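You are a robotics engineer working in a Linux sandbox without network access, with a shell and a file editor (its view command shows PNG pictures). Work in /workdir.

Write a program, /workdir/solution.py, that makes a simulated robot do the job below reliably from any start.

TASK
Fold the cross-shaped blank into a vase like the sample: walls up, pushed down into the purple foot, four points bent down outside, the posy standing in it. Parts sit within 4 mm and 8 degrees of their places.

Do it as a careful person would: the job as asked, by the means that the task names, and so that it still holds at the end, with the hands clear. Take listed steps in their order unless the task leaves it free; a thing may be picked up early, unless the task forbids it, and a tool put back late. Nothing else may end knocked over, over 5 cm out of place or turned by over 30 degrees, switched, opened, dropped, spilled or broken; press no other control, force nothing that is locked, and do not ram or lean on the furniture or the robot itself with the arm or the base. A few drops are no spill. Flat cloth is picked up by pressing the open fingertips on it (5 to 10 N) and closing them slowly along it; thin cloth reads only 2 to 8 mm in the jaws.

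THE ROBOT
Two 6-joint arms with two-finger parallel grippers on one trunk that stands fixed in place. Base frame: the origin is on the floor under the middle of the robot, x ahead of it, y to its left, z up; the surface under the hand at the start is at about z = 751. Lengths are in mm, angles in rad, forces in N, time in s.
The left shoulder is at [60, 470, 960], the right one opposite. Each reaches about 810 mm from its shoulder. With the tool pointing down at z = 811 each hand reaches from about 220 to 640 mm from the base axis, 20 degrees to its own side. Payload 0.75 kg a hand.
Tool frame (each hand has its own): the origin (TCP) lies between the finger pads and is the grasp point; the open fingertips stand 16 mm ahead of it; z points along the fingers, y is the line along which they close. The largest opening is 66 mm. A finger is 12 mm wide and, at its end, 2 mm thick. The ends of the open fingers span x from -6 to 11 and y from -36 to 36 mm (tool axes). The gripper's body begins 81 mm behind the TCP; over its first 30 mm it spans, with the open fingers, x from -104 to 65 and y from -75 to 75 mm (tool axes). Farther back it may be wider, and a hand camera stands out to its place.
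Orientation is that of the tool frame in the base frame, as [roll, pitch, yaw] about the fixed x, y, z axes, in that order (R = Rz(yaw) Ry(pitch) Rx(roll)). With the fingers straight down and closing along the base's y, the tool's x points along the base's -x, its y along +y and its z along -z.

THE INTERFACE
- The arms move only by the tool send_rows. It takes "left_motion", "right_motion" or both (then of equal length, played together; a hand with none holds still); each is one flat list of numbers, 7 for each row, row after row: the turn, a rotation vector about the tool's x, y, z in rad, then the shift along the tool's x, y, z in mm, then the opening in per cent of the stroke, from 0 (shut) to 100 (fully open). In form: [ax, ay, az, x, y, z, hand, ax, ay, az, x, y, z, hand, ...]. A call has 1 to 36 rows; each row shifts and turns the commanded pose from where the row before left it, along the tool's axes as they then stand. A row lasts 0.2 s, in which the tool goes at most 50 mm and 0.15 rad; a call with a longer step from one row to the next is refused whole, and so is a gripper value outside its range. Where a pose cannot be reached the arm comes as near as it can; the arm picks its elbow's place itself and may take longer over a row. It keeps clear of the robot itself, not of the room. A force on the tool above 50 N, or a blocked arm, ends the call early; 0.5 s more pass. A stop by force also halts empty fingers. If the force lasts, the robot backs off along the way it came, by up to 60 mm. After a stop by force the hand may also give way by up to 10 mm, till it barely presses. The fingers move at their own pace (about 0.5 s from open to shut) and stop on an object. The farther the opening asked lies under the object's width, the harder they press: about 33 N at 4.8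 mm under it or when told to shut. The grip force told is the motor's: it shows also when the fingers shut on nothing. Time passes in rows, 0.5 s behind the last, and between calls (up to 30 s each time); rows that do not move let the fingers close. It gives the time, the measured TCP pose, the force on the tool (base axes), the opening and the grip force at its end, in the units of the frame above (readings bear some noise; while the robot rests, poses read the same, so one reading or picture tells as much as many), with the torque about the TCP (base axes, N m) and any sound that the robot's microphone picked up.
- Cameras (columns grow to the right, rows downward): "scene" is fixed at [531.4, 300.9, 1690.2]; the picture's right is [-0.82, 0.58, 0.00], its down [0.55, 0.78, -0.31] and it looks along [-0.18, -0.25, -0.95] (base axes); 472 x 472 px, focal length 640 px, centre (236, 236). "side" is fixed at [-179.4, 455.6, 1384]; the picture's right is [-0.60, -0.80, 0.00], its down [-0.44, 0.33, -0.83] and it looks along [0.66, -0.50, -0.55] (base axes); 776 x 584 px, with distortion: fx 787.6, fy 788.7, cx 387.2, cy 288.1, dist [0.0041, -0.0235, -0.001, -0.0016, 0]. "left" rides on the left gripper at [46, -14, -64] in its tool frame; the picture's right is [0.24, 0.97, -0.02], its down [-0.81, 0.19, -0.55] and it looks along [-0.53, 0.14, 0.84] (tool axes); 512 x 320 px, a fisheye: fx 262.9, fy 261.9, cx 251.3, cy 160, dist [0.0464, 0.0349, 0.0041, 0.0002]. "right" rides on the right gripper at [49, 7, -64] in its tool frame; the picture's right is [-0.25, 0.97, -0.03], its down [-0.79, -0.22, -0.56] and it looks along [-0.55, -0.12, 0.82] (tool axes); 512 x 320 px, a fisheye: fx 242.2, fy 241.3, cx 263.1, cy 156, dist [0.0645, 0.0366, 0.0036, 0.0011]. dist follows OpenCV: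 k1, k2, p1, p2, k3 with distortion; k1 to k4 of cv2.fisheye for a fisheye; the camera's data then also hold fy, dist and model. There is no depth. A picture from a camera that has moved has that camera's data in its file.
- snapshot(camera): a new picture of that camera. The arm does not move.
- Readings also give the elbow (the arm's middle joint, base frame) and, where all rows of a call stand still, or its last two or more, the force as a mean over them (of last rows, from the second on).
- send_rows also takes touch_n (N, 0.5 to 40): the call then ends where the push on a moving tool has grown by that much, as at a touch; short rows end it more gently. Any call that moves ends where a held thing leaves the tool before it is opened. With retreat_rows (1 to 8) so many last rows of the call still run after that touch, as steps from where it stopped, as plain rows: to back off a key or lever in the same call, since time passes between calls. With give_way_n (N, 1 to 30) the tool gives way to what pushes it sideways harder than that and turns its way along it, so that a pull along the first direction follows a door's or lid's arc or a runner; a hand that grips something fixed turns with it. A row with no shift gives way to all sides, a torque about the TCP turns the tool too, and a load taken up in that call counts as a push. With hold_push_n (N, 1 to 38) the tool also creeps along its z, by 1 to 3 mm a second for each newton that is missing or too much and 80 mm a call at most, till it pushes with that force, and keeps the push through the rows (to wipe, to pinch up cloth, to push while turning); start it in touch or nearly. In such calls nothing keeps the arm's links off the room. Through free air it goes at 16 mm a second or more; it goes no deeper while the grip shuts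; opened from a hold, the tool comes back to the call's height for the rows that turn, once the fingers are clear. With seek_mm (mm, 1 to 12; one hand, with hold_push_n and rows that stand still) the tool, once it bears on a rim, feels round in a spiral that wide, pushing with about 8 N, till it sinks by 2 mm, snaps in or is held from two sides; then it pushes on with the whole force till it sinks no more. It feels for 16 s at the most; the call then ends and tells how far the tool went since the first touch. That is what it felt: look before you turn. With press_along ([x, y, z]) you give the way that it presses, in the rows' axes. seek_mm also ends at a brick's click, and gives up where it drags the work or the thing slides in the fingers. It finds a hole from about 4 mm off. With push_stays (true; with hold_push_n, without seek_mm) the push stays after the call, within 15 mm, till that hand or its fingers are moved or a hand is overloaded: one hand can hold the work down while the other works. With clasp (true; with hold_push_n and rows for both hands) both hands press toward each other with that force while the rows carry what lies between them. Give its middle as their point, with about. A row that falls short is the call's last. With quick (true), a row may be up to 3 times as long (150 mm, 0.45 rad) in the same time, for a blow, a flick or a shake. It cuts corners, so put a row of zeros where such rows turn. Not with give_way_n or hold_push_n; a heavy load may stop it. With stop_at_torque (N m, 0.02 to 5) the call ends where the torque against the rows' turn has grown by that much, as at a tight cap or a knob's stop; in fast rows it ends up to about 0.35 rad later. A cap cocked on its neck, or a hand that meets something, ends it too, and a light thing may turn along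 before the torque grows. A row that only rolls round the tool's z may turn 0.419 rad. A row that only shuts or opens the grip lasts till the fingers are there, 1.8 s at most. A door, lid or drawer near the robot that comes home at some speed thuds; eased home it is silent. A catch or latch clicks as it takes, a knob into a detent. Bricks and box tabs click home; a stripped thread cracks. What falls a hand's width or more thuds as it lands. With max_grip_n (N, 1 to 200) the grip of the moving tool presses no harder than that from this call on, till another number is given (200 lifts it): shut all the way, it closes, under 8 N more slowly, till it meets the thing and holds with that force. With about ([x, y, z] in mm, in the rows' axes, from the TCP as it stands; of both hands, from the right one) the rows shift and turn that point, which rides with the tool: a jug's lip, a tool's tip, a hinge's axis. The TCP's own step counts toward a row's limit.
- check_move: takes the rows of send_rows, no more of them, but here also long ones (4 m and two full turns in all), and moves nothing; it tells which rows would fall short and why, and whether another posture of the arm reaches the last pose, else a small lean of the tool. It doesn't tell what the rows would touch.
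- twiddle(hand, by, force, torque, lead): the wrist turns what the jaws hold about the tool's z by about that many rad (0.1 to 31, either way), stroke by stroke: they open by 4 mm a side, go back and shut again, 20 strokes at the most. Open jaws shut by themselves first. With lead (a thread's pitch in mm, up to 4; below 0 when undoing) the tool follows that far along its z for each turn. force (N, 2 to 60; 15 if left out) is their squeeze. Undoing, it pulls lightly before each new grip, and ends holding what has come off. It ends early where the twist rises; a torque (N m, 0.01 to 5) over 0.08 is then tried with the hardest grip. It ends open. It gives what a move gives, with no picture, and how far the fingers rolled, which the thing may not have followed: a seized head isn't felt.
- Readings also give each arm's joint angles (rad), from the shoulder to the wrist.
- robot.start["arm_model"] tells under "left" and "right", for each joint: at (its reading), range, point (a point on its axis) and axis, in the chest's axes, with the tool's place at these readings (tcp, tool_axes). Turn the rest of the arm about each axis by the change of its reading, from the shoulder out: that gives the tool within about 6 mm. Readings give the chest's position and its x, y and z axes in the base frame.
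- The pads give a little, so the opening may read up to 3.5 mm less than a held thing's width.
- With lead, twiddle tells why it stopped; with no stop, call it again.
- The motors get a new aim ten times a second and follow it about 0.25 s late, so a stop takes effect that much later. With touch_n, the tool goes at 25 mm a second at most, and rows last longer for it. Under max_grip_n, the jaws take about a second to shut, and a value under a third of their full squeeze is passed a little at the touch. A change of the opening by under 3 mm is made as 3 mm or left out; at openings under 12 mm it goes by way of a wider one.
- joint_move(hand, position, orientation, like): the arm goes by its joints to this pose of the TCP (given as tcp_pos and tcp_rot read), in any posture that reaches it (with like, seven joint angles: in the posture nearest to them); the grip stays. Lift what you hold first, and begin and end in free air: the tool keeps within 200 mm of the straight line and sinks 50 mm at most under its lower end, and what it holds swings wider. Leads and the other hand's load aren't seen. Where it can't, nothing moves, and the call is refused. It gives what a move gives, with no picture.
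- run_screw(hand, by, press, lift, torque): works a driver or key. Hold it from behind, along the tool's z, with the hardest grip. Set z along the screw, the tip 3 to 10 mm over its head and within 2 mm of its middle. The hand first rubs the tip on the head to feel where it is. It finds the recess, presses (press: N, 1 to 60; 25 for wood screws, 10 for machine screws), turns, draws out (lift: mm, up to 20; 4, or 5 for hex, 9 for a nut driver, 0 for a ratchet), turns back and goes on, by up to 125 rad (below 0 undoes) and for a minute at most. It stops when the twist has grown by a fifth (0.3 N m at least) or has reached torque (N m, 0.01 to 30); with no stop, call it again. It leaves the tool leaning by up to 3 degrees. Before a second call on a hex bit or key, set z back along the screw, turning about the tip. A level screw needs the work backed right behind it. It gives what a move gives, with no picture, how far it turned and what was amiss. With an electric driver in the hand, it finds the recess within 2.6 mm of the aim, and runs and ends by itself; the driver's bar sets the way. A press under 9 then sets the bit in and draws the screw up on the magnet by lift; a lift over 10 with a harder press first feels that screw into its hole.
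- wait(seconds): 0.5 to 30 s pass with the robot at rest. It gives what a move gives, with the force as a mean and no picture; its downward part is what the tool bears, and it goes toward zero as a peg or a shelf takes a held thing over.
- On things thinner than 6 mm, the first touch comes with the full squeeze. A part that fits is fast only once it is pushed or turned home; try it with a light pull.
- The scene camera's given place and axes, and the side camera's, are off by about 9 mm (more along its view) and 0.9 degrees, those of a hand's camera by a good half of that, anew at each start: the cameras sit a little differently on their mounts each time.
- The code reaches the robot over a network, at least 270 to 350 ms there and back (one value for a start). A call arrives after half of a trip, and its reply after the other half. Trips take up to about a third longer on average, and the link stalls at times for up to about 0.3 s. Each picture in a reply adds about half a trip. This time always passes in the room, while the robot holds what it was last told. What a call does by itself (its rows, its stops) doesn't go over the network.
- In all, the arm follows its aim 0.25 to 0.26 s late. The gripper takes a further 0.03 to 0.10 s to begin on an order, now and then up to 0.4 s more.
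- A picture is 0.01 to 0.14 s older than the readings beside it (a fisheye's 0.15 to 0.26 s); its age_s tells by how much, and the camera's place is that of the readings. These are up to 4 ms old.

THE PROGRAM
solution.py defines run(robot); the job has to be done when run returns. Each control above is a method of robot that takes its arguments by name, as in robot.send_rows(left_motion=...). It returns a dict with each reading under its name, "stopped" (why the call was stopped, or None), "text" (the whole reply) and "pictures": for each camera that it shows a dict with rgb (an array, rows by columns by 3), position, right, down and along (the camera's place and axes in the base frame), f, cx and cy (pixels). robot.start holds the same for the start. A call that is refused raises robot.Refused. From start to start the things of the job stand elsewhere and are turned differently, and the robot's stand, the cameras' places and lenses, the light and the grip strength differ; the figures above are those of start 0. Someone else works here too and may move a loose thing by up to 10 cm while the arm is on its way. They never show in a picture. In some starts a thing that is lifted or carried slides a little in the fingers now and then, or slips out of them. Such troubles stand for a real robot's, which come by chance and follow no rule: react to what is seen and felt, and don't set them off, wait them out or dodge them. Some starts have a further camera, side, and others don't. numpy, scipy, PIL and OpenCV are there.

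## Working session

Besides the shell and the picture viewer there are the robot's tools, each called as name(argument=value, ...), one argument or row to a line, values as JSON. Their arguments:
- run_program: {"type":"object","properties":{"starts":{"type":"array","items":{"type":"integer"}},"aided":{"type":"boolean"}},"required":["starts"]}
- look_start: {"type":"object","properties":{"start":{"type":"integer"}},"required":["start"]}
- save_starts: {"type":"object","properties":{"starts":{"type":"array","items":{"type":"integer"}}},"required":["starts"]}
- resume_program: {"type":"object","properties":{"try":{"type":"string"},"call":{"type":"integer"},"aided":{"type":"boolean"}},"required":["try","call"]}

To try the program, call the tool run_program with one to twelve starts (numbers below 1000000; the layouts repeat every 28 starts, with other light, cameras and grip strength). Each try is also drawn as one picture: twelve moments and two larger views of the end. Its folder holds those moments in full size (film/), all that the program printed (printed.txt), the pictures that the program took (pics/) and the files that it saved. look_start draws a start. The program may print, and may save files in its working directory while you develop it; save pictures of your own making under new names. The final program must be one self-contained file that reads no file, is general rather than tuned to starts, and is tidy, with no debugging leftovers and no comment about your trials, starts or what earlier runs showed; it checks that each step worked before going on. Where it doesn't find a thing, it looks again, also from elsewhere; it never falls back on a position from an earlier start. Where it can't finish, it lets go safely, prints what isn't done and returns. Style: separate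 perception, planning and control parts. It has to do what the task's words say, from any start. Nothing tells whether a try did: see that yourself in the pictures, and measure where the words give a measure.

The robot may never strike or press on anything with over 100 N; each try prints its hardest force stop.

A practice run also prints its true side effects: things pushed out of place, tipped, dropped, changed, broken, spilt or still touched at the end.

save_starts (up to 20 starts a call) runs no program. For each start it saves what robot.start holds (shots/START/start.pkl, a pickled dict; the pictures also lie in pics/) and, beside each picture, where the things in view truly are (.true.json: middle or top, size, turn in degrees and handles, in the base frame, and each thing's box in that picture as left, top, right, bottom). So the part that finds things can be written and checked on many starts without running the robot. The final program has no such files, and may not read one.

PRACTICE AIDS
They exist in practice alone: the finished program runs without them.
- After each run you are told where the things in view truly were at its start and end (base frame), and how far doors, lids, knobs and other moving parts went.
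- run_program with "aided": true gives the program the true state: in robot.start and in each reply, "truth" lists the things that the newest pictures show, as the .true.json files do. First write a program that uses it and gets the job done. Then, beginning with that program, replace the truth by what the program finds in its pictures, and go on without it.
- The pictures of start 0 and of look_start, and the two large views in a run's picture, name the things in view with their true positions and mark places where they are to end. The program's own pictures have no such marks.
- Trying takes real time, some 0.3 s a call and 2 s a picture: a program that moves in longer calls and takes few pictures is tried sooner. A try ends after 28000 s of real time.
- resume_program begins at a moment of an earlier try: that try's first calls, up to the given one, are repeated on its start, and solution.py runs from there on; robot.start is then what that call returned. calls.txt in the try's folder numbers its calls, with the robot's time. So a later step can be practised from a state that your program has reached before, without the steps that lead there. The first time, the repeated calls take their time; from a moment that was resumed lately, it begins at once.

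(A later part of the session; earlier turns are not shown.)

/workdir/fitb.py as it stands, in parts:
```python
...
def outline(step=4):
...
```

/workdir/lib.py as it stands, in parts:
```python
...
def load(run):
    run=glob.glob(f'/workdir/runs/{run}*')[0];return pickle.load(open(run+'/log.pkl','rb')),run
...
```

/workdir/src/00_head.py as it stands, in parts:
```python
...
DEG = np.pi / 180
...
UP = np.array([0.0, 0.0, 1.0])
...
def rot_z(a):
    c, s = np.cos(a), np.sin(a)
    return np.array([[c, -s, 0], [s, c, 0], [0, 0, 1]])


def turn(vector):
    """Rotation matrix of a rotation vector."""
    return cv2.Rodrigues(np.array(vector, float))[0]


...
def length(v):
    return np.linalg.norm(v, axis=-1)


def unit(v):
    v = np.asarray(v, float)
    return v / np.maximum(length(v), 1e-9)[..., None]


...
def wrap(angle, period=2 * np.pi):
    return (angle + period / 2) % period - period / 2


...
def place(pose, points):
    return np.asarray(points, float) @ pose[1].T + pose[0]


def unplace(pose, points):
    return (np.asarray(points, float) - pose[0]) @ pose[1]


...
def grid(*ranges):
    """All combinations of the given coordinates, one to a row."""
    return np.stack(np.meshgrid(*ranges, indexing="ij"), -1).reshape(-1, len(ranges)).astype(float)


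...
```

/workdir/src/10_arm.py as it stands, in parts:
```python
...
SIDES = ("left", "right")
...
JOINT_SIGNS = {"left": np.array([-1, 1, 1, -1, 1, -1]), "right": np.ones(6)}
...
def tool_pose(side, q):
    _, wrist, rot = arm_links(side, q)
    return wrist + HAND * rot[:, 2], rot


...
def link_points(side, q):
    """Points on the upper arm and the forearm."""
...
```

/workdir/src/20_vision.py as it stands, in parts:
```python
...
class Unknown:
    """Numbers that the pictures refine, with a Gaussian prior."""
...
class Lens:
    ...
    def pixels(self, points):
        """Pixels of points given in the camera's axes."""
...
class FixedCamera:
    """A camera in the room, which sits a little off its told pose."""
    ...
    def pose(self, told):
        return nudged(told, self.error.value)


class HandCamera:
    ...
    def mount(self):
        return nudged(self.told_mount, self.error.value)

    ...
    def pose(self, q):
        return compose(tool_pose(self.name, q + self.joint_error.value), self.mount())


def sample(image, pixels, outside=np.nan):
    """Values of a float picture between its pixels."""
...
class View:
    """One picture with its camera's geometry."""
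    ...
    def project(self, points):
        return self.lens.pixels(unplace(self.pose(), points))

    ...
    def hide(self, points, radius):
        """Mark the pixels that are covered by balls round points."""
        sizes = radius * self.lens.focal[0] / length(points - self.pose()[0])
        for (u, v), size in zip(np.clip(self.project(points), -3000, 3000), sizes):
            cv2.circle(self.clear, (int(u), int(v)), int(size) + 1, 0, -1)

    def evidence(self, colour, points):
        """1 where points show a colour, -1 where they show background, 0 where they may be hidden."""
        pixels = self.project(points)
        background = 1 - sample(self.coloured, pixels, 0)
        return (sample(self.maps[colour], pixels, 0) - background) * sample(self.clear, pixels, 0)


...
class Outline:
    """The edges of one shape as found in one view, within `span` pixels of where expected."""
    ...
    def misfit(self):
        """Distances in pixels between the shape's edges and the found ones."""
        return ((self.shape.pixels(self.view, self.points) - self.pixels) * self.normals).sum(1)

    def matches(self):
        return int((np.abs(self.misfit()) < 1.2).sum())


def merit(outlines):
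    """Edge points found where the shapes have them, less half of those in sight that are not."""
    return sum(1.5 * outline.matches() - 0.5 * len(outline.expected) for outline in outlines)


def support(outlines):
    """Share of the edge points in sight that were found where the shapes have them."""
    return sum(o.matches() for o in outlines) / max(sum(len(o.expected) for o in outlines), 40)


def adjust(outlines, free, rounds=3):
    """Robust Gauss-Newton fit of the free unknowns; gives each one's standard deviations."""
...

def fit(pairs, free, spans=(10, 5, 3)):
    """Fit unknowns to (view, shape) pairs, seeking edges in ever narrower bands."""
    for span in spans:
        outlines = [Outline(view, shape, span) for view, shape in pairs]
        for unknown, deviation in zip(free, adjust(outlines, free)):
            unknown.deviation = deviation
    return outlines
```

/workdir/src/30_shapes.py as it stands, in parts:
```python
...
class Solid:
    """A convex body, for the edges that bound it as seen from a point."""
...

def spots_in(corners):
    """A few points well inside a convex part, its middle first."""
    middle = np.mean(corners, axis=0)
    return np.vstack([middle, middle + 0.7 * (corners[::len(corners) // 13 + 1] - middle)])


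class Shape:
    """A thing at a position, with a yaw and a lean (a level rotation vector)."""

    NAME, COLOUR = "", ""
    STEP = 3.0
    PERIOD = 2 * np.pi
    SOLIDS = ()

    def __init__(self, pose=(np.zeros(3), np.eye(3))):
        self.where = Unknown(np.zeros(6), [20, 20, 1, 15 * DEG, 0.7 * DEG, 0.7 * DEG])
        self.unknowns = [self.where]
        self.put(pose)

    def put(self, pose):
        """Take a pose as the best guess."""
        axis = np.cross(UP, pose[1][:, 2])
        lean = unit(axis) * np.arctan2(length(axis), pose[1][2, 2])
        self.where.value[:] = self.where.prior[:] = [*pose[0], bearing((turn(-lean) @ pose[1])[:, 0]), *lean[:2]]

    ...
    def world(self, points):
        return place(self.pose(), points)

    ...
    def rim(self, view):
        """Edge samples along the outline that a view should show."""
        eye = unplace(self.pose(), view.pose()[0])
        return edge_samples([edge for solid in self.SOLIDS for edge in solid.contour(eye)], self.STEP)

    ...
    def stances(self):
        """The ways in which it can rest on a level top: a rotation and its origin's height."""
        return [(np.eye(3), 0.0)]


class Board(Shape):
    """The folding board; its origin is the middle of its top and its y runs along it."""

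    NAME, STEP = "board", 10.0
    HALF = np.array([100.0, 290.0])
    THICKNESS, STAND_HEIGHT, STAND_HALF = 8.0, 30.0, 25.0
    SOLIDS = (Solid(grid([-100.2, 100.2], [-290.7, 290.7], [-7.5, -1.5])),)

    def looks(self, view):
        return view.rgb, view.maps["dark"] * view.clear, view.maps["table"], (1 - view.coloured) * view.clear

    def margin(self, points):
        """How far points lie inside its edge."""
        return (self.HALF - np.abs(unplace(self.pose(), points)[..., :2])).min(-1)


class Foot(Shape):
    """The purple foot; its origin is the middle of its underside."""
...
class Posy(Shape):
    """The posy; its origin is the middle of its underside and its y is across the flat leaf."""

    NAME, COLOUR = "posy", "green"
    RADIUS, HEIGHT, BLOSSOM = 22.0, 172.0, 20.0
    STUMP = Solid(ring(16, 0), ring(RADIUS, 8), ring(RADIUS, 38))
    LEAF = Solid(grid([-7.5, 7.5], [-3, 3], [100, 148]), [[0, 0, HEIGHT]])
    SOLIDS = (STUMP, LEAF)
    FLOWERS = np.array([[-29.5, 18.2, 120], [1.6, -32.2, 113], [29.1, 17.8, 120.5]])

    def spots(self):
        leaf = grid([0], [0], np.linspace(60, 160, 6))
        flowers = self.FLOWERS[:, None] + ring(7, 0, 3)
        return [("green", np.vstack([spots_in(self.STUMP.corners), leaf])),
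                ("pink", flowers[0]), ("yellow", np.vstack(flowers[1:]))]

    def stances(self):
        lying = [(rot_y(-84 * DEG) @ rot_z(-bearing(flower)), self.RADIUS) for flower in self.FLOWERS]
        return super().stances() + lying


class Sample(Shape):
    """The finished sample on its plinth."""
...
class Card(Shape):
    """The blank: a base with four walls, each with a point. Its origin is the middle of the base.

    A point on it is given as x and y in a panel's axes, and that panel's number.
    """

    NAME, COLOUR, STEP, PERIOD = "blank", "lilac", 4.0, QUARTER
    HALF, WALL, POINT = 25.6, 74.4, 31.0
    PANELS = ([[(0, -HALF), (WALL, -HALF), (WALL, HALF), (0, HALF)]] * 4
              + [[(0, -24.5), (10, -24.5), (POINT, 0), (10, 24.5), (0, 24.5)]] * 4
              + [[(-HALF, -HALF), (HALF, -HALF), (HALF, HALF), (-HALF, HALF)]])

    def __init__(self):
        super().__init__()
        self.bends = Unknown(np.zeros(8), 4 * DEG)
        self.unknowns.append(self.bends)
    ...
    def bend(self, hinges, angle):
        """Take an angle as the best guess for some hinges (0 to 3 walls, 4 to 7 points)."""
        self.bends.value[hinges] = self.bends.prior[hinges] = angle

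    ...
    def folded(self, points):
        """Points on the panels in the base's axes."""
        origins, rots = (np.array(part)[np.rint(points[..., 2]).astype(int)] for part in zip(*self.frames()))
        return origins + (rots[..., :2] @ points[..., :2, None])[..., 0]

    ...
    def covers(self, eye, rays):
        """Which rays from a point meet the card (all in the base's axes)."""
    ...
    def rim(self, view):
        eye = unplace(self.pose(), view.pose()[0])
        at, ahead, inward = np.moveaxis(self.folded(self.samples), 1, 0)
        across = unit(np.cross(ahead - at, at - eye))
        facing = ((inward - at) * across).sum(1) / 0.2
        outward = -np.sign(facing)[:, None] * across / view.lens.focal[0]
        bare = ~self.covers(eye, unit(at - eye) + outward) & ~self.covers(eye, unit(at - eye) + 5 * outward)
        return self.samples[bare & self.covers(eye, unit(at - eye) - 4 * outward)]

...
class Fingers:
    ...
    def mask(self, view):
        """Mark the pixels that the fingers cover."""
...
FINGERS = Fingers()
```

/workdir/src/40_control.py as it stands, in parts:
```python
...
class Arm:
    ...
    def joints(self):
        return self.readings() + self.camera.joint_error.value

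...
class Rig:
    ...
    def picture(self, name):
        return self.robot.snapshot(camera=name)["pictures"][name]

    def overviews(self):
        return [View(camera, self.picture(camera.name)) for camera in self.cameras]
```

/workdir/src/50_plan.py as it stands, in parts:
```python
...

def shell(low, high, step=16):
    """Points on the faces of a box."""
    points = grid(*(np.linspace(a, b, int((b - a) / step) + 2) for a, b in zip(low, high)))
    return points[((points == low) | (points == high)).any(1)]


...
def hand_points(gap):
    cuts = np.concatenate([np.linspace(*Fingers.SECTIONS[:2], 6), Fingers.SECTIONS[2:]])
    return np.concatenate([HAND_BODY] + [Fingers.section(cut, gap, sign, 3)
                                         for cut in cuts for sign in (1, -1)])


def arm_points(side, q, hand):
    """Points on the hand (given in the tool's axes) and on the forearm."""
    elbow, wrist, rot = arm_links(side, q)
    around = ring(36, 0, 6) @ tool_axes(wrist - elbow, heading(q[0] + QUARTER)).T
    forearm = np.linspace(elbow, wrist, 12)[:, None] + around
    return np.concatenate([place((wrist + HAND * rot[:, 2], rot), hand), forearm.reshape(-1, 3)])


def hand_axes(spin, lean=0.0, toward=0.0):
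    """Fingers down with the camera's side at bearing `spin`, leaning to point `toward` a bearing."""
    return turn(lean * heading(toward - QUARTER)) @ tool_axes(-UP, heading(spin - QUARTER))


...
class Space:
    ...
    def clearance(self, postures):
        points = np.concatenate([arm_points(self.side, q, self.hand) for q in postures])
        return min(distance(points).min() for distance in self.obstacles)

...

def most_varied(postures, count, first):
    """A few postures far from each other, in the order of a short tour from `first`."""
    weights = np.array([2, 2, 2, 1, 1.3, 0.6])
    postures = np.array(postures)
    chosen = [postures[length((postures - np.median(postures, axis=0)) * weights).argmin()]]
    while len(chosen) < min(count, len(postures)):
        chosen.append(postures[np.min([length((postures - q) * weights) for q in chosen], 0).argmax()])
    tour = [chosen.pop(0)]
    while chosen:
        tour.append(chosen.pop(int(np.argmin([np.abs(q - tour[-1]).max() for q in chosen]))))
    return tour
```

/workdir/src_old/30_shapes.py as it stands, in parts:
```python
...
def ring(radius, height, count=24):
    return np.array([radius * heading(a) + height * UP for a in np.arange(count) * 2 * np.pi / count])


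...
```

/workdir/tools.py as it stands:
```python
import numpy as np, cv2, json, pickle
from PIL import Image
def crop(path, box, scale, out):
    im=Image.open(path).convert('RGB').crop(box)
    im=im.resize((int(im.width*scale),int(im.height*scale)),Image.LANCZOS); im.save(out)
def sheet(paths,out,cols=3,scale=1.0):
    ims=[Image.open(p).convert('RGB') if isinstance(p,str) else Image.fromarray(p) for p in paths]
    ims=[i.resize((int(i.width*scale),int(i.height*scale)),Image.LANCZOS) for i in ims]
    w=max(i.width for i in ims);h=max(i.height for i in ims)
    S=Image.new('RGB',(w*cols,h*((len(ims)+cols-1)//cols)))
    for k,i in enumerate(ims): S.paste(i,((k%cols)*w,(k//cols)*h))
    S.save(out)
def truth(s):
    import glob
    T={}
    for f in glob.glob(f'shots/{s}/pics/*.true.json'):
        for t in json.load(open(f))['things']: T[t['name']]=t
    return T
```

View /workdir/v/a.png

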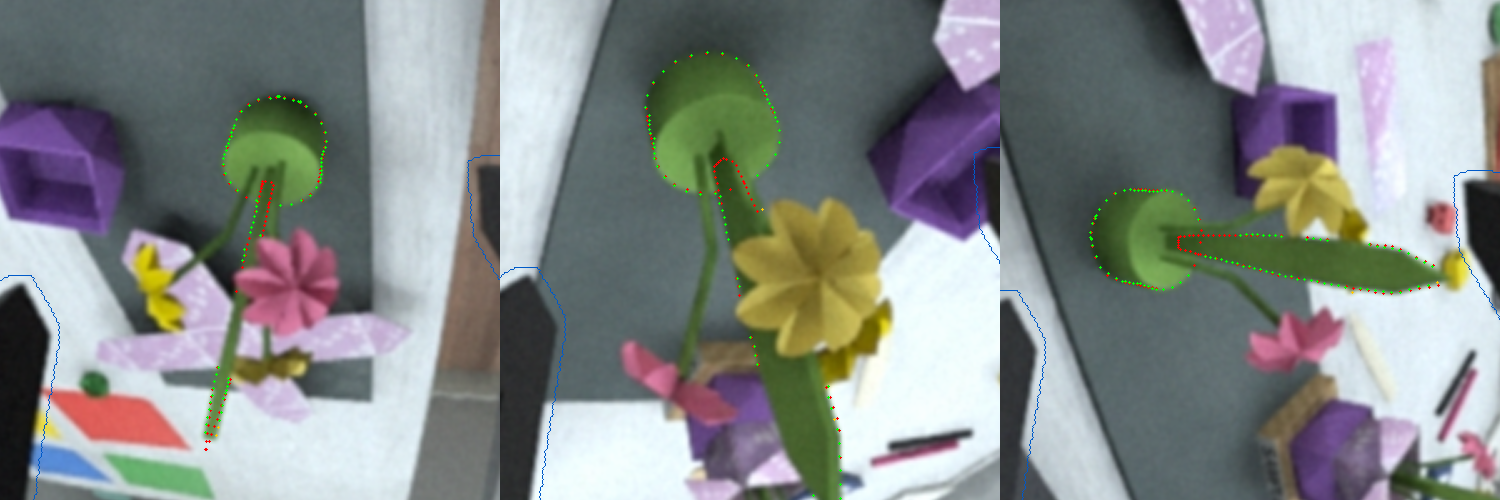

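```bash
cd /workdir && python - <<'E'
p='src/30_shapes.py';s=open(p).read()
s=s.replace('''    RADIUS, HEIGHT, BLOSSOM = 22.0, 172.0, 20.0
    STUMP = Solid(ring(16, 0), ring(RADIUS, 8), ring(RADIUS, 38))
    LEAF = Solid(grid([-7.5, 7.5], [-3, 3], [100, 148]), [[0, 0, HEIGHT]])
''','''    RADIUS, HEIGHT = 23.1, 172.0
    STUMP = Solid(ring(18, 0), ring(RADIUS, 7.5), ring(RADIUS, 35.3))
    LEAF = Solid(grid([-8.1, 8.1], [-2.5, 2.5], [105, 150]), grid([-0.4, 0.4], [-2.5, 2.5], [HEIGHT]))
''')
s=s.replace('''        facing = ((inward - at) * across).sum(1) / 0.2
        outward = -np.sign(facing)[:, None] * across / view.lens.focal[0]
''','''        outward = -np.sign(((inward - at) * across).sum(1))[:, None] * across / view.lens.focal[0]
''')
s=s.replace('''        at, ahead, inward = np.moveaxis(self.folded(self.samples), 1, 0)
        across = unit(np.cross(ahead - at, at - eye))
        outward = -np.sign(((inward - at) * across).sum(1))[:, None] * across / view.lens.focal[0]
        bare = ~self.covers(eye, unit(at - eye) + outward) & ~self.covers(eye, unit(at - eye) + 5 * outward)
        return self.samples[bare & self.covers(eye, unit(at - eye) - 4 * outward)]
''','''        samples = self.folded(self.samples)
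        rays, pixel = unit(samples[:, 0] - eye), inward_as_seen(samples, eye) / view.lens.focal[0]
        within, beside, beyond = (self.covers(eye, rays + count * pixel) for count in (4, -1, -5))
        return self.samples[within & ~beside & ~beyond]
''')
s=s.replace('''def spots_in(corners):''','''def inward_as_seen(samples, eye):
    """For edge samples, the inward direction that is square to the edge and the line of sight."""
    at, ahead, inward = np.moveaxis(samples, 1, 0)
    across = unit(np.cross(ahead - at, at - eye))
    return across * np.sign(((inward - at) * across).sum(1))[:, None]


def spots_in(corners):''')
s=s.replace('''    PERIOD = 2 * np.pi
    SOLIDS = ()
''','''    PERIOD = 2 * np.pi
    SPREAD = (20, 20, 1.5, 15 * DEG, 1 * DEG, 1 * DEG)
    SOLIDS = ()
''').replace("Unknown(np.zeros(6), [20, 20, 1, 15 * DEG, 0.7 * DEG, 0.7 * DEG])","Unknown(np.zeros(6), self.SPREAD)")
s=s.replace('''    NAME, STEP = "board", 10.0
''','''    NAME, STEP = "board", 10.0
    SPREAD = (30, 30, 15, 15 * DEG, 0.02 * DEG, 0.02 * DEG)
''')
open(p,'w').write(s)

p='src/40_control.py';s=open(p).read()
s=s.replace('''        return [View(camera, self.picture(camera.name)) for camera in self.cameras]
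''','''        """New views from the cameras in the room, with the arms marked in them."""
        views = [View(camera, self.picture(camera.name)) for camera in self.cameras]
        for view, arm in itertools.product(views, self.arms.values()):
            view.hide(place(arm.pose(), hand_points(arm.gap)), 13)
            view.hide(link_points(arm.side, arm.joints()), 27)
        return views
''')
open(p,'w').write(s)
p='src/50_plan.py';s=open(p).read()
a=s.index('def shell');b=s.index('def hand_axes')
s=s[:a]+s[b:]
s=s.replace('''        points = np.concatenate([arm_points(self.side, q, self.hand) for q in postures])
''','''        points = np.concatenate([part for q in postures for part in
                                 (place(tool_pose(self.side, q), self.hand), link_points(self.side, q))])
''')
s=s.replace('''def most_varied(postures, count, first):
    """A few postures far from each other, in the order of a short tour from `first`."""''','''def most_varied(postures, count):
    """A few postures far from each other, in the order of a short tour from a middling one."""''')
open(p,'w').write(s)
E
cat > src/35_find.py <<'E'
# ======================================================================================
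# Perception: finding the things
# ======================================================================================

TABLE_HEIGHT = 751.0


def spot_board(view):
    """The board's rough pose from one view, or None."""
    cell, height = 5.0, TABLE_HEIGHT + Board.THICKNESS
    xs, ys, steps = np.arange(120, 820, cell), np.arange(-640, 640, cell), np.arange(-69, 70) * cell
    area = grid(xs, ys, [height]).reshape(len(xs), len(ys), 3)
    plan = sample((view.maps["board"] - view.maps["table"]) * view.clear, view.project(area), 0)
    matches = []
    for yaw in np.arange(-90, 90, 2.5) * DEG:
        beyond = -Board((np.zeros(3), rot_z(yaw))).margin(grid(steps, steps, [0])).reshape(len(steps), -1)
        inside, around = (beyond < 0) & (beyond > -35), (beyond > 0) & (beyond < 25)
        scores = cv2.filter2D(plan, -1, inside / inside.sum() - around / around.sum())
        matches.append((scores.max(), area.reshape(-1, 3)[scores.argmax()], rot_z(yaw)))
    score, *pose = max(matches, key=lambda match: match[0])
    return Board(pose) if score > 0.6 else None


def likeness(spots, views, positions, rot):
    """How well views show coloured spots if these are turned by `rot` and put at each position."""
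    return np.mean([view.evidence(colour, positions[:, None] + points @ rot.T).mean(1)
                    for colour, points in spots for view in views], axis=0)


def likely_poses(thing, views, floor, stances, count=1):
    """The best few distinct poses of a thing that stands on one of the `floor` points."""
    spots, found = thing.spots(), []
    core = [(spots[0][0], spots[0][1][:1])]
    for (stance, height), yaw in itertools.product(stances, np.arange(0, thing.PERIOD, 7.5 * DEG)):
        rot, positions = rot_z(yaw) @ stance, floor + height * UP
        positions = positions[np.argsort(-likeness(core, views, positions, rot))[:thing.SHORTLIST]]
        scores = likeness(spots, views, positions, rot)
        found += [(scores[i], positions[i], rot) for i in np.argsort(-scores)[:30]]
    poses = []
    for _, position, rot in sorted(found, key=lambda entry: -entry[0]):
        if all(length(position - p) > 25 or rot[:, 2] @ r[:, 2] < 0.8 for p, r in poses):
            poses.append((position, rot))
        if len(poses) == count:
            break
    return poses


class Fitting:
    """The result of fitting a thing's outline to views, beginning at a guessed pose."""

    def __init__(self, thing, views, guess, hinges=()):
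        self.thing = thing
        thing.put(guess)
        free = thing.unknowns + [view.play for view in views]
        for unknown in free:
            unknown.value[:] = unknown.prior
        pairs = [(view, thing) for view in views]
        if len(hinges):
            fit(pairs, [thing.where], (10, 5))
            for hinge in hinges:
                self.scan(views, hinge)
        outlines = fit(pairs, free)
        self.values = [unknown.value.copy() for unknown in thing.unknowns]
        self.support = support(outlines)
        position, rot = thing.pose()
        self.score = merit(outlines) + 60 * len(views) * likeness(thing.spots(), views, position[None], rot)[0]

    def scan(self, views, hinge):
        """Set a hinge of the card to the angle at which the most edges are found."""
        def edges_found(angle):
            self.thing.bend(hinge, angle)
            return merit([Outline(view, self.thing, 4) for view in views], 4)

        self.thing.bend(hinge, max(np.arange(0, 100 if hinge < 4 else 130, 4 if hinge < 4 else 9) * DEG,
                                   key=edges_found))

    def adopt(self):
        for unknown, value in zip(self.thing.unknowns, self.values):
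            unknown.value[:] = unknown.prior[:] = value


class Scene:
    """What is known of the things on the table."""

    def __init__(self, board, view):
        """Begin with the board and the flat blank on its stand, as one view shows them."""
        self.board = board
        self.card, self.foot, self.posy, self.sample = Card(), Foot(), Posy(), Sample()
        tops = board.world(grid(np.arange(-90, 91, 6), np.arange(-276, 277, 6), [Board.STAND_HEIGHT]))
        self.card.put(*likely_poses(self.card, [view], tops, self.card.stances()))
        self.stand = self.card.position

    def floor(self, points):
        """Points dropped onto the board or the table."""
        heights = self.board.position[2] - Board.THICKNESS * (self.board.margin(points) < -12)
        return np.concatenate([points[..., :2], heights[..., None]], -1)

    def track(self, thing, views, hinges=()):
        """Fittings of a thing that is about where it is thought to be."""
        position, rot = thing.pose()
        nearby = position + grid(np.arange(-20, 21, 5), np.arange(-20, 21, 5), [0])
        guesses = [(position, rot)] + likely_poses(thing, views, nearby, [(rot, 0)])
        return [Fitting(thing, views, guess, hinges) for guess in guesses]

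    def search(self, thing, views):
        """Fittings of a thing that may rest anywhere on the board or round it."""
        floor = self.floor(self.board.world(grid(np.arange(-200, 321, 8), np.arange(-440, 441, 8), [0])))
        if thing is not self.sample:
            floor = floor[length(floor - self.sample.position) > 65]
        if thing is self.card:
            floor[length((floor - self.stand)[:, :2]) < 35, 2] = self.stand[2]
        return [Fitting(thing, views, guess) for guess in likely_poses(thing, views, floor, thing.stances(), 3)]

    def locate(self, thing, views, hinges=(), anywhere=True):
        """Bring a thing's pose up to date; tells whether the views show it."""
        before = [unknown.value.copy() for unknown in thing.unknowns]
        fittings = self.track(thing, views, hinges) if thing.position.any() else []
        if anywhere and not any(fitting.support > 0.55 for fitting in fittings):
            fittings += self.search(thing, views)
        best = max(fittings, key=lambda fitting: fitting.score)
        self.last = best
        if best.support < 0.42:
            best.values = before
        best.adopt()
        return best.support >= 0.42


# ======================================================================================
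# Perception: calibration
# ======================================================================================

def seat_camera(view):
    """Find how a hand's camera sits on its mount from where a view shows the fingers."""
    eye, rot = view.camera.mount()
    samples = FINGERS.rim(view, 3)
    samples = samples[samples[:, 0, 2] > -20]
    at, inward = samples[:, 0], inward_as_seen(samples, eye)
    best = np.zeros(3)
    for step, count, margin in ((2.0, 9, 1.5), (0.6, 3, 0.7)):
        shifts = np.arange(-count, count + 1) * step
        tries = best + grid(shifts, shifts, shifts)
        inner, outer = (view.lens.pixels((at + offset * inward - eye) @ rot - tries[:, None])
                        for offset in (margin, -margin))
        best = tries[(sample(view.maps["black"], inner, 0) - sample(view.maps["black"], outer, 0)).sum(1).argmax()]
    view.camera.error.value[:3] += best
    fit([(view, FINGERS)], [view.camera.error], (5, 3))
    FINGERS.mask(view)


def aim_roughly(view, scene, reach):
    """Turn a view by up to `reach` until the board and the blank lie where it shows them."""
    spots = scene.board.world(grid(np.arange(-130, 131, 20), np.arange(-320, 321, 20), [0]))
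    on_board = scene.board.margin(spots) > 0
    contrast = view.maps["board"] - view.maps["table"]
    probes = [(spots[on_board], contrast * (1 - view.coloured)), (spots[~on_board], -contrast),
              (scene.card.world(scene.card.spots()[0][1]), 3 * (view.maps["lilac"] + view.coloured - 1))]
    best = np.zeros(3)
    for step, count in ((reach / 7, 7), (reach / 18, 2)):
        tilts = np.arange(-count, count + 1) * step
        tries = best + grid(tilts, tilts, np.array([-2.5, 0, 2.5]) * step)
        turns = np.array([turn(vector) for vector in tries])
        scores = sum(sample(image * view.clear, view.lens.pixels(unplace(view.pose(), points) @ turns), 0).sum(1)
                     for points, image in probes)
        best = tries[scores.argmax()]
    view.play.value[3:] += best


class Calibration:
    """Fits the errors of cameras and joint readings together with the things' poses."""

    def __init__(self, scene):
        self.scene, self.views, self.outlines = scene, [], []
        self.things = [scene.board, scene.card]

    def count(self, camera):
        return sum(view.camera is camera for view in self.views)

    def pairs(self, views):
        return [(view, shape) for view in views for shape in self.things + [FINGERS] * (view.gap is not None)]

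    def unknowns(self, views):
        return list(dict.fromkeys(u for owner in self.things + views for u in owner.unknowns))

    def loosen(self):
        """Let the pictures alone say where the things are."""
        for thing in self.things[1:]:
            thing.where.prior, thing.where.spread[2] = thing.where.value, 15

    def add(self, view):
        """Take in a view, unless the board and the blank cannot be made out in it."""
        free = self.unknowns(self.views + [view])
        before = [unknown.value.copy() for unknown in free]
        first = self.count(view.camera) == 0
        if first and view.gap is not None:
            seat_camera(view)
        aim_roughly(view, self.scene, (3 if view.gap is None else 10 if first else 6) * DEG)
        outlines = fit(self.pairs([view]), free, (12, 6, 3), self.outlines)
        self.last = support(outlines[:2])
        if support(outlines[:2]) > 0.4:
            self.views.append(view)
            self.outlines += outlines
        else:
            for unknown, value in zip(free, before):
                unknown.value[:] = value

    def refine(self, things):
        """Fit all views anew, with further things in them."""
        self.things += things
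        self.outlines = fit(self.pairs(self.views), self.unknowns(self.views), (4, 3))


E
python - <<'E'
p='/workdir/src/20_vision.py';s=open(p).read()
s=s.replace('''    def matches(self):
        return int((np.abs(self.misfit()) < 1.2).sum())''','''    def matches(self, tolerance=1.2):
        return int((np.abs(self.misfit()) < tolerance).sum())''')
s=s.replace('def merit(outlines):','def merit(outlines, tolerance=1.2):').replace('1.5 * outline.matches() -','1.5 * outline.matches(tolerance) -')
s=s.replace('''def fit(pairs, free, spans=(10, 5, 3)):
    """Fit unknowns to (view, shape) pairs, seeking edges in ever narrower bands."""''','''def fit(pairs, free, spans=(10, 5, 3), earlier=()):
    """Fit unknowns to (view, shape) pairs and earlier outlines, seeking edges in ever narrower bands."""''').replace('adjust(outlines, free)):','adjust([*outlines, *earlier], free)):')
open(p,'w').write(s)
p='/workdir/src/30_shapes.py';s=open(p).read()
s=s.replace("    STEP = 3.0\n","    STEP = 3.0\n    SHORTLIST = 300\n").replace('''    HALF, WALL, POINT = 25.6''','''    SHORTLIST = 1200
    HALF, WALL, POINT = 25.6''')
open(p,'w').write(s)
p='/workdir/src/35_find.py';s=open(p).read()
a=s.index('    def loosen');b=s.index('    def add(self, view)')
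s=s[:a]+s[b:]
open(p,'w').write(s)
E
sed -i 's/SPREAD = (20, 20, 1.5, 15 \* DEG, 1 \* DEG, 1 \* DEG)/SPREAD = (30, 30, 15, 15 * DEG, 2 * DEG, 2 * DEG)/' src/30_shapes.py
cat > t.py <<'E'
from lib import *
from tools import truth
def tpose(t,thing):
    if thing.NAME=='posy': return place((np.array(t['centre']),rot_z(t['yaw']*DEG)),[0,4.6,-86])
    return np.array([*t['centre'][:2],t['centre'][2]-t['size'][2]/2])
for s in [int(x) for x in sys.argv[1:]]:
    st=pickle.load(open(f'shots/{s}/start.pkl','rb'));T=truth(s);t0=time.time()
    vs=[View(FixedCamera(c),st['pictures'][c]) for c in ('scene','side')]
    for v in vs:
        for side in SIDES:
            q=np.delete(st[side+'_joint angles'],2)*JOINT_SIGNS[side];v.hide(place(tool_pose(side,q),hand_points(66)),13);v.hide(link_points(side,q),27)
    b=spot_board(vs[0])
    if not b: print(s,'no board');continue
    S=Scene(b,vs[0]);C=Calibration(S);o=f'{s}:'
    for v in vs: C.add(v);o+=f' {C.last:.2f}'
    off=S.card.position-T['blossom vase blank']['centre'];o+=f' card {off.round()}'
    for th,n in ((S.sample,'sample vase'),(S.foot,'purple vase foot'),(S.posy,'paper posy')):
        ok=S.locate(th,C.views)
        o+=f" | {th.NAME} {S.last.support:.2f}"+(f" {length((th.position-off-tpose(T[n],th))[:2]):.0f}mm y{wrap(th.yaw-T[n]['yaw']*DEG,th.PERIOD)/DEG:.0f} t{th.lean/DEG:.0f}/{T[n]['tilt']}" if ok and n in T else ' FAIL')
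    print(o,f'{time.time()-t0:.0f}s',flush=True)
E
export OMP_NUM_THREADS=1; (python t.py 0 1 2 3 4 5 6 7 8 9 10 11 12 13 > /tmp/a.txt 2>&1 & python t.py 14 15 16 45 18 19 20 21 22 23 24 25 26 27 > /tmp/b.txt 2>&1; wait); cat /tmp/a.txt /tmp/b.txt
```

```text
0: 0.96 0.85 card [ 1. -3. -2.] | sample 0.96 2mm y0 t1/0 | foot 0.97 1mm y-1 t3/0 | posy 0.83 1mm y4 t1/0 2s
1: 0.97 0.92 card [-1.  5.  4.] | sample 0.41 FAIL | foot 1.00 2mm y-1 t13/13 | posy 0.91 2mm y-4 t0/0 2s
2: 0.98 0.94 card [-10.  -1.  -1.] | sample 0.92 FAIL | foot 1.00 1mm y-0 t1/0 | posy 0.83 1mm y-1 t1/0 2s
3: 0.97 0.95 card [-0. -4. -3.] | sample 1.00 1mm y-1 t2/0 | foot 0.99 2mm y1 t1/0 | posy 0.85 3mm y1 t1/0 2s
4: 0.97 0.85 card [-8. -2. -0.] | sample 0.87 2mm y-0 t1/0 | foot 1.00 1mm y0 t1/0 | posy 0.87 2mm y-6 t1/0 2s
5: 0.98 0.96 card [-3. -7. -5.] | sample 0.98 2mm y-0 t2/0 | foot 1.00 0mm y-1 t1/0 | posy 0.91 1mm y4 t1/0 1s
6: 0.96 0.90 card [ 4.  3. -4.] | sample 0.48 26mm y-23 t1/0 | foot 1.00 6mm y1 t1/0 | posy 0.93 2mm y0 t0/0 2s
7: 0.92 0.75 card [7. 2. 1.] | sample 0.94 3mm y-0 t3/0 | foot 0.98 1mm y-0 t2/0 | posy 0.86 4mm y-3 t1/0 2s
8: 0.99 0.97 card [-2. -2. -2.] | sample 0.69 210mm y-34 t5/0 | foot 0.91 208mm y44 t3/0 | posy 0.85 3mm y4 t0/0 1s
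9: 0.97 0.97 card [0. 0. 0.] | sample 0.99 208mm y-35 t8/0 | foot 0.95 210mm y35 t2/9 | posy 0.92 1mm y-1 t1/0 2s
10: 0.96 0.90 card [ 0.  5. -6.] | sample 0.95 2mm y-0 t1/0 | foot 0.98 2mm y-1 t2/0 | posy 0.78 3mm y-3 t0/0 2s
11: 0.92 0.94 card [-2. -6. -1.] | sample 0.30 FAIL | foot 1.00 4mm y-1 t1/0 | posy 0.92 2mm y1 t1/0 1s
12: 0.98 0.89 card [-3. 11. -9.] | sample 0.95 2mm y-0 t2/0 | foot 0.99 3mm y1 t10/11 | posy 0.91 3mm y-0 t1/0 2s
13: 0.96 0.88 card [-17.   7.   3.] | sample 0.86 1mm y2 t1/0 | foot 0.82 2mm y-3 t4/0 | posy 0.76 1mm y-2 t1/0 1s
14: 0.98 0.94 card [-11.  -6.  -6.] | sample 0.97 3mm y1 t2/0 | foot 1.00 1mm y0 t0/0 | posy 0.89 2mm y-0 t1/0 2s
15: 0.93 0.95 card [-1. -3. -4.] | sample 0.85 1mm y-1 t1/0 | foot 1.00 1mm y-1 t1/0 | posy 0.91 2mm y3 t0/0 2s
16 no board
45: 0.94 0.93 card [-6. -1.  1.] | sample 0.88 2mm y-0 t1/0 | foot 0.98 1mm y1 t1/0 | posy 0.91 3mm y5 t0/0 2s
18: 0.99 0.89 card [-5. -2.  1.] | sample 0.99 1mm y-1 t0/0 | foot 0.97 5mm y1 t2/0 | posy 0.90 1mm y1 t1/0 2s
19: 0.97 0.95 card [-3.  0.  1.] | sample 1.00 221mm y24 t0/0 | foot 0.72 229mm y-24 t2/0 | posy 0.85 1mm y2 t0/0 2s
20: 0.99 0.89 card [ 9.  3. -2.] | sample 0.98 2mm y0 t0/0 | foot 0.99 1mm y0 t0/0 | posy 0.90 3mm y-5 t0/0 2s
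21: 0.99 0.97 card [ 3. -2. -7.] | sample 0.98 3mm y-1 t1/0 | foot 1.00 1mm y-1 t2/0 | posy 0.87 3mm y8 t0/0 2s
22: 0.97 0.94 card [-4. -1. -2.] | sample 0.95 4mm y0 t1/0 | foot 1.00 1mm y1 t1/0 | posy 0.95 4mm y1 t1/0 2s
23: 0.96 0.81 card [0. 5. 7.] | sample 0.63 7mm y-15 t4/0 | foot 0.99 2mm y-0 t1/0 | posy 0.80 1mm y-1 t0/0 2s
24: 0.96 0.80 card [ 4. -3. -5.] | sample 0.83 3mm y-1 t2/0 | foot 1.00 2mm y-1 t1/0 | posy 0.89 3mm y7 t0/0 1s
25: 0.99 0.92 card [-8.  5. -1.] | sample 0.00 FAIL | foot 0.98 3mm y1 t2/0 | posy 0.86 3mm y3 t1/0 1s
26: 0.90 0.84 card [5. 6. 2.] | sample 0.99 188mm y-7 t2/0 | foot 0.84 191mm y7 t2/0 | posy 0.86 2mm y2 t0/0 1s
27: 0.97 0.97 card [ 4. -4. -7.] | sample 0.98 0mm y1 t1/0 | foot 1.00 0mm y-0 t1/0 | posy 0.89 81mm y50 t85/84 1s
```

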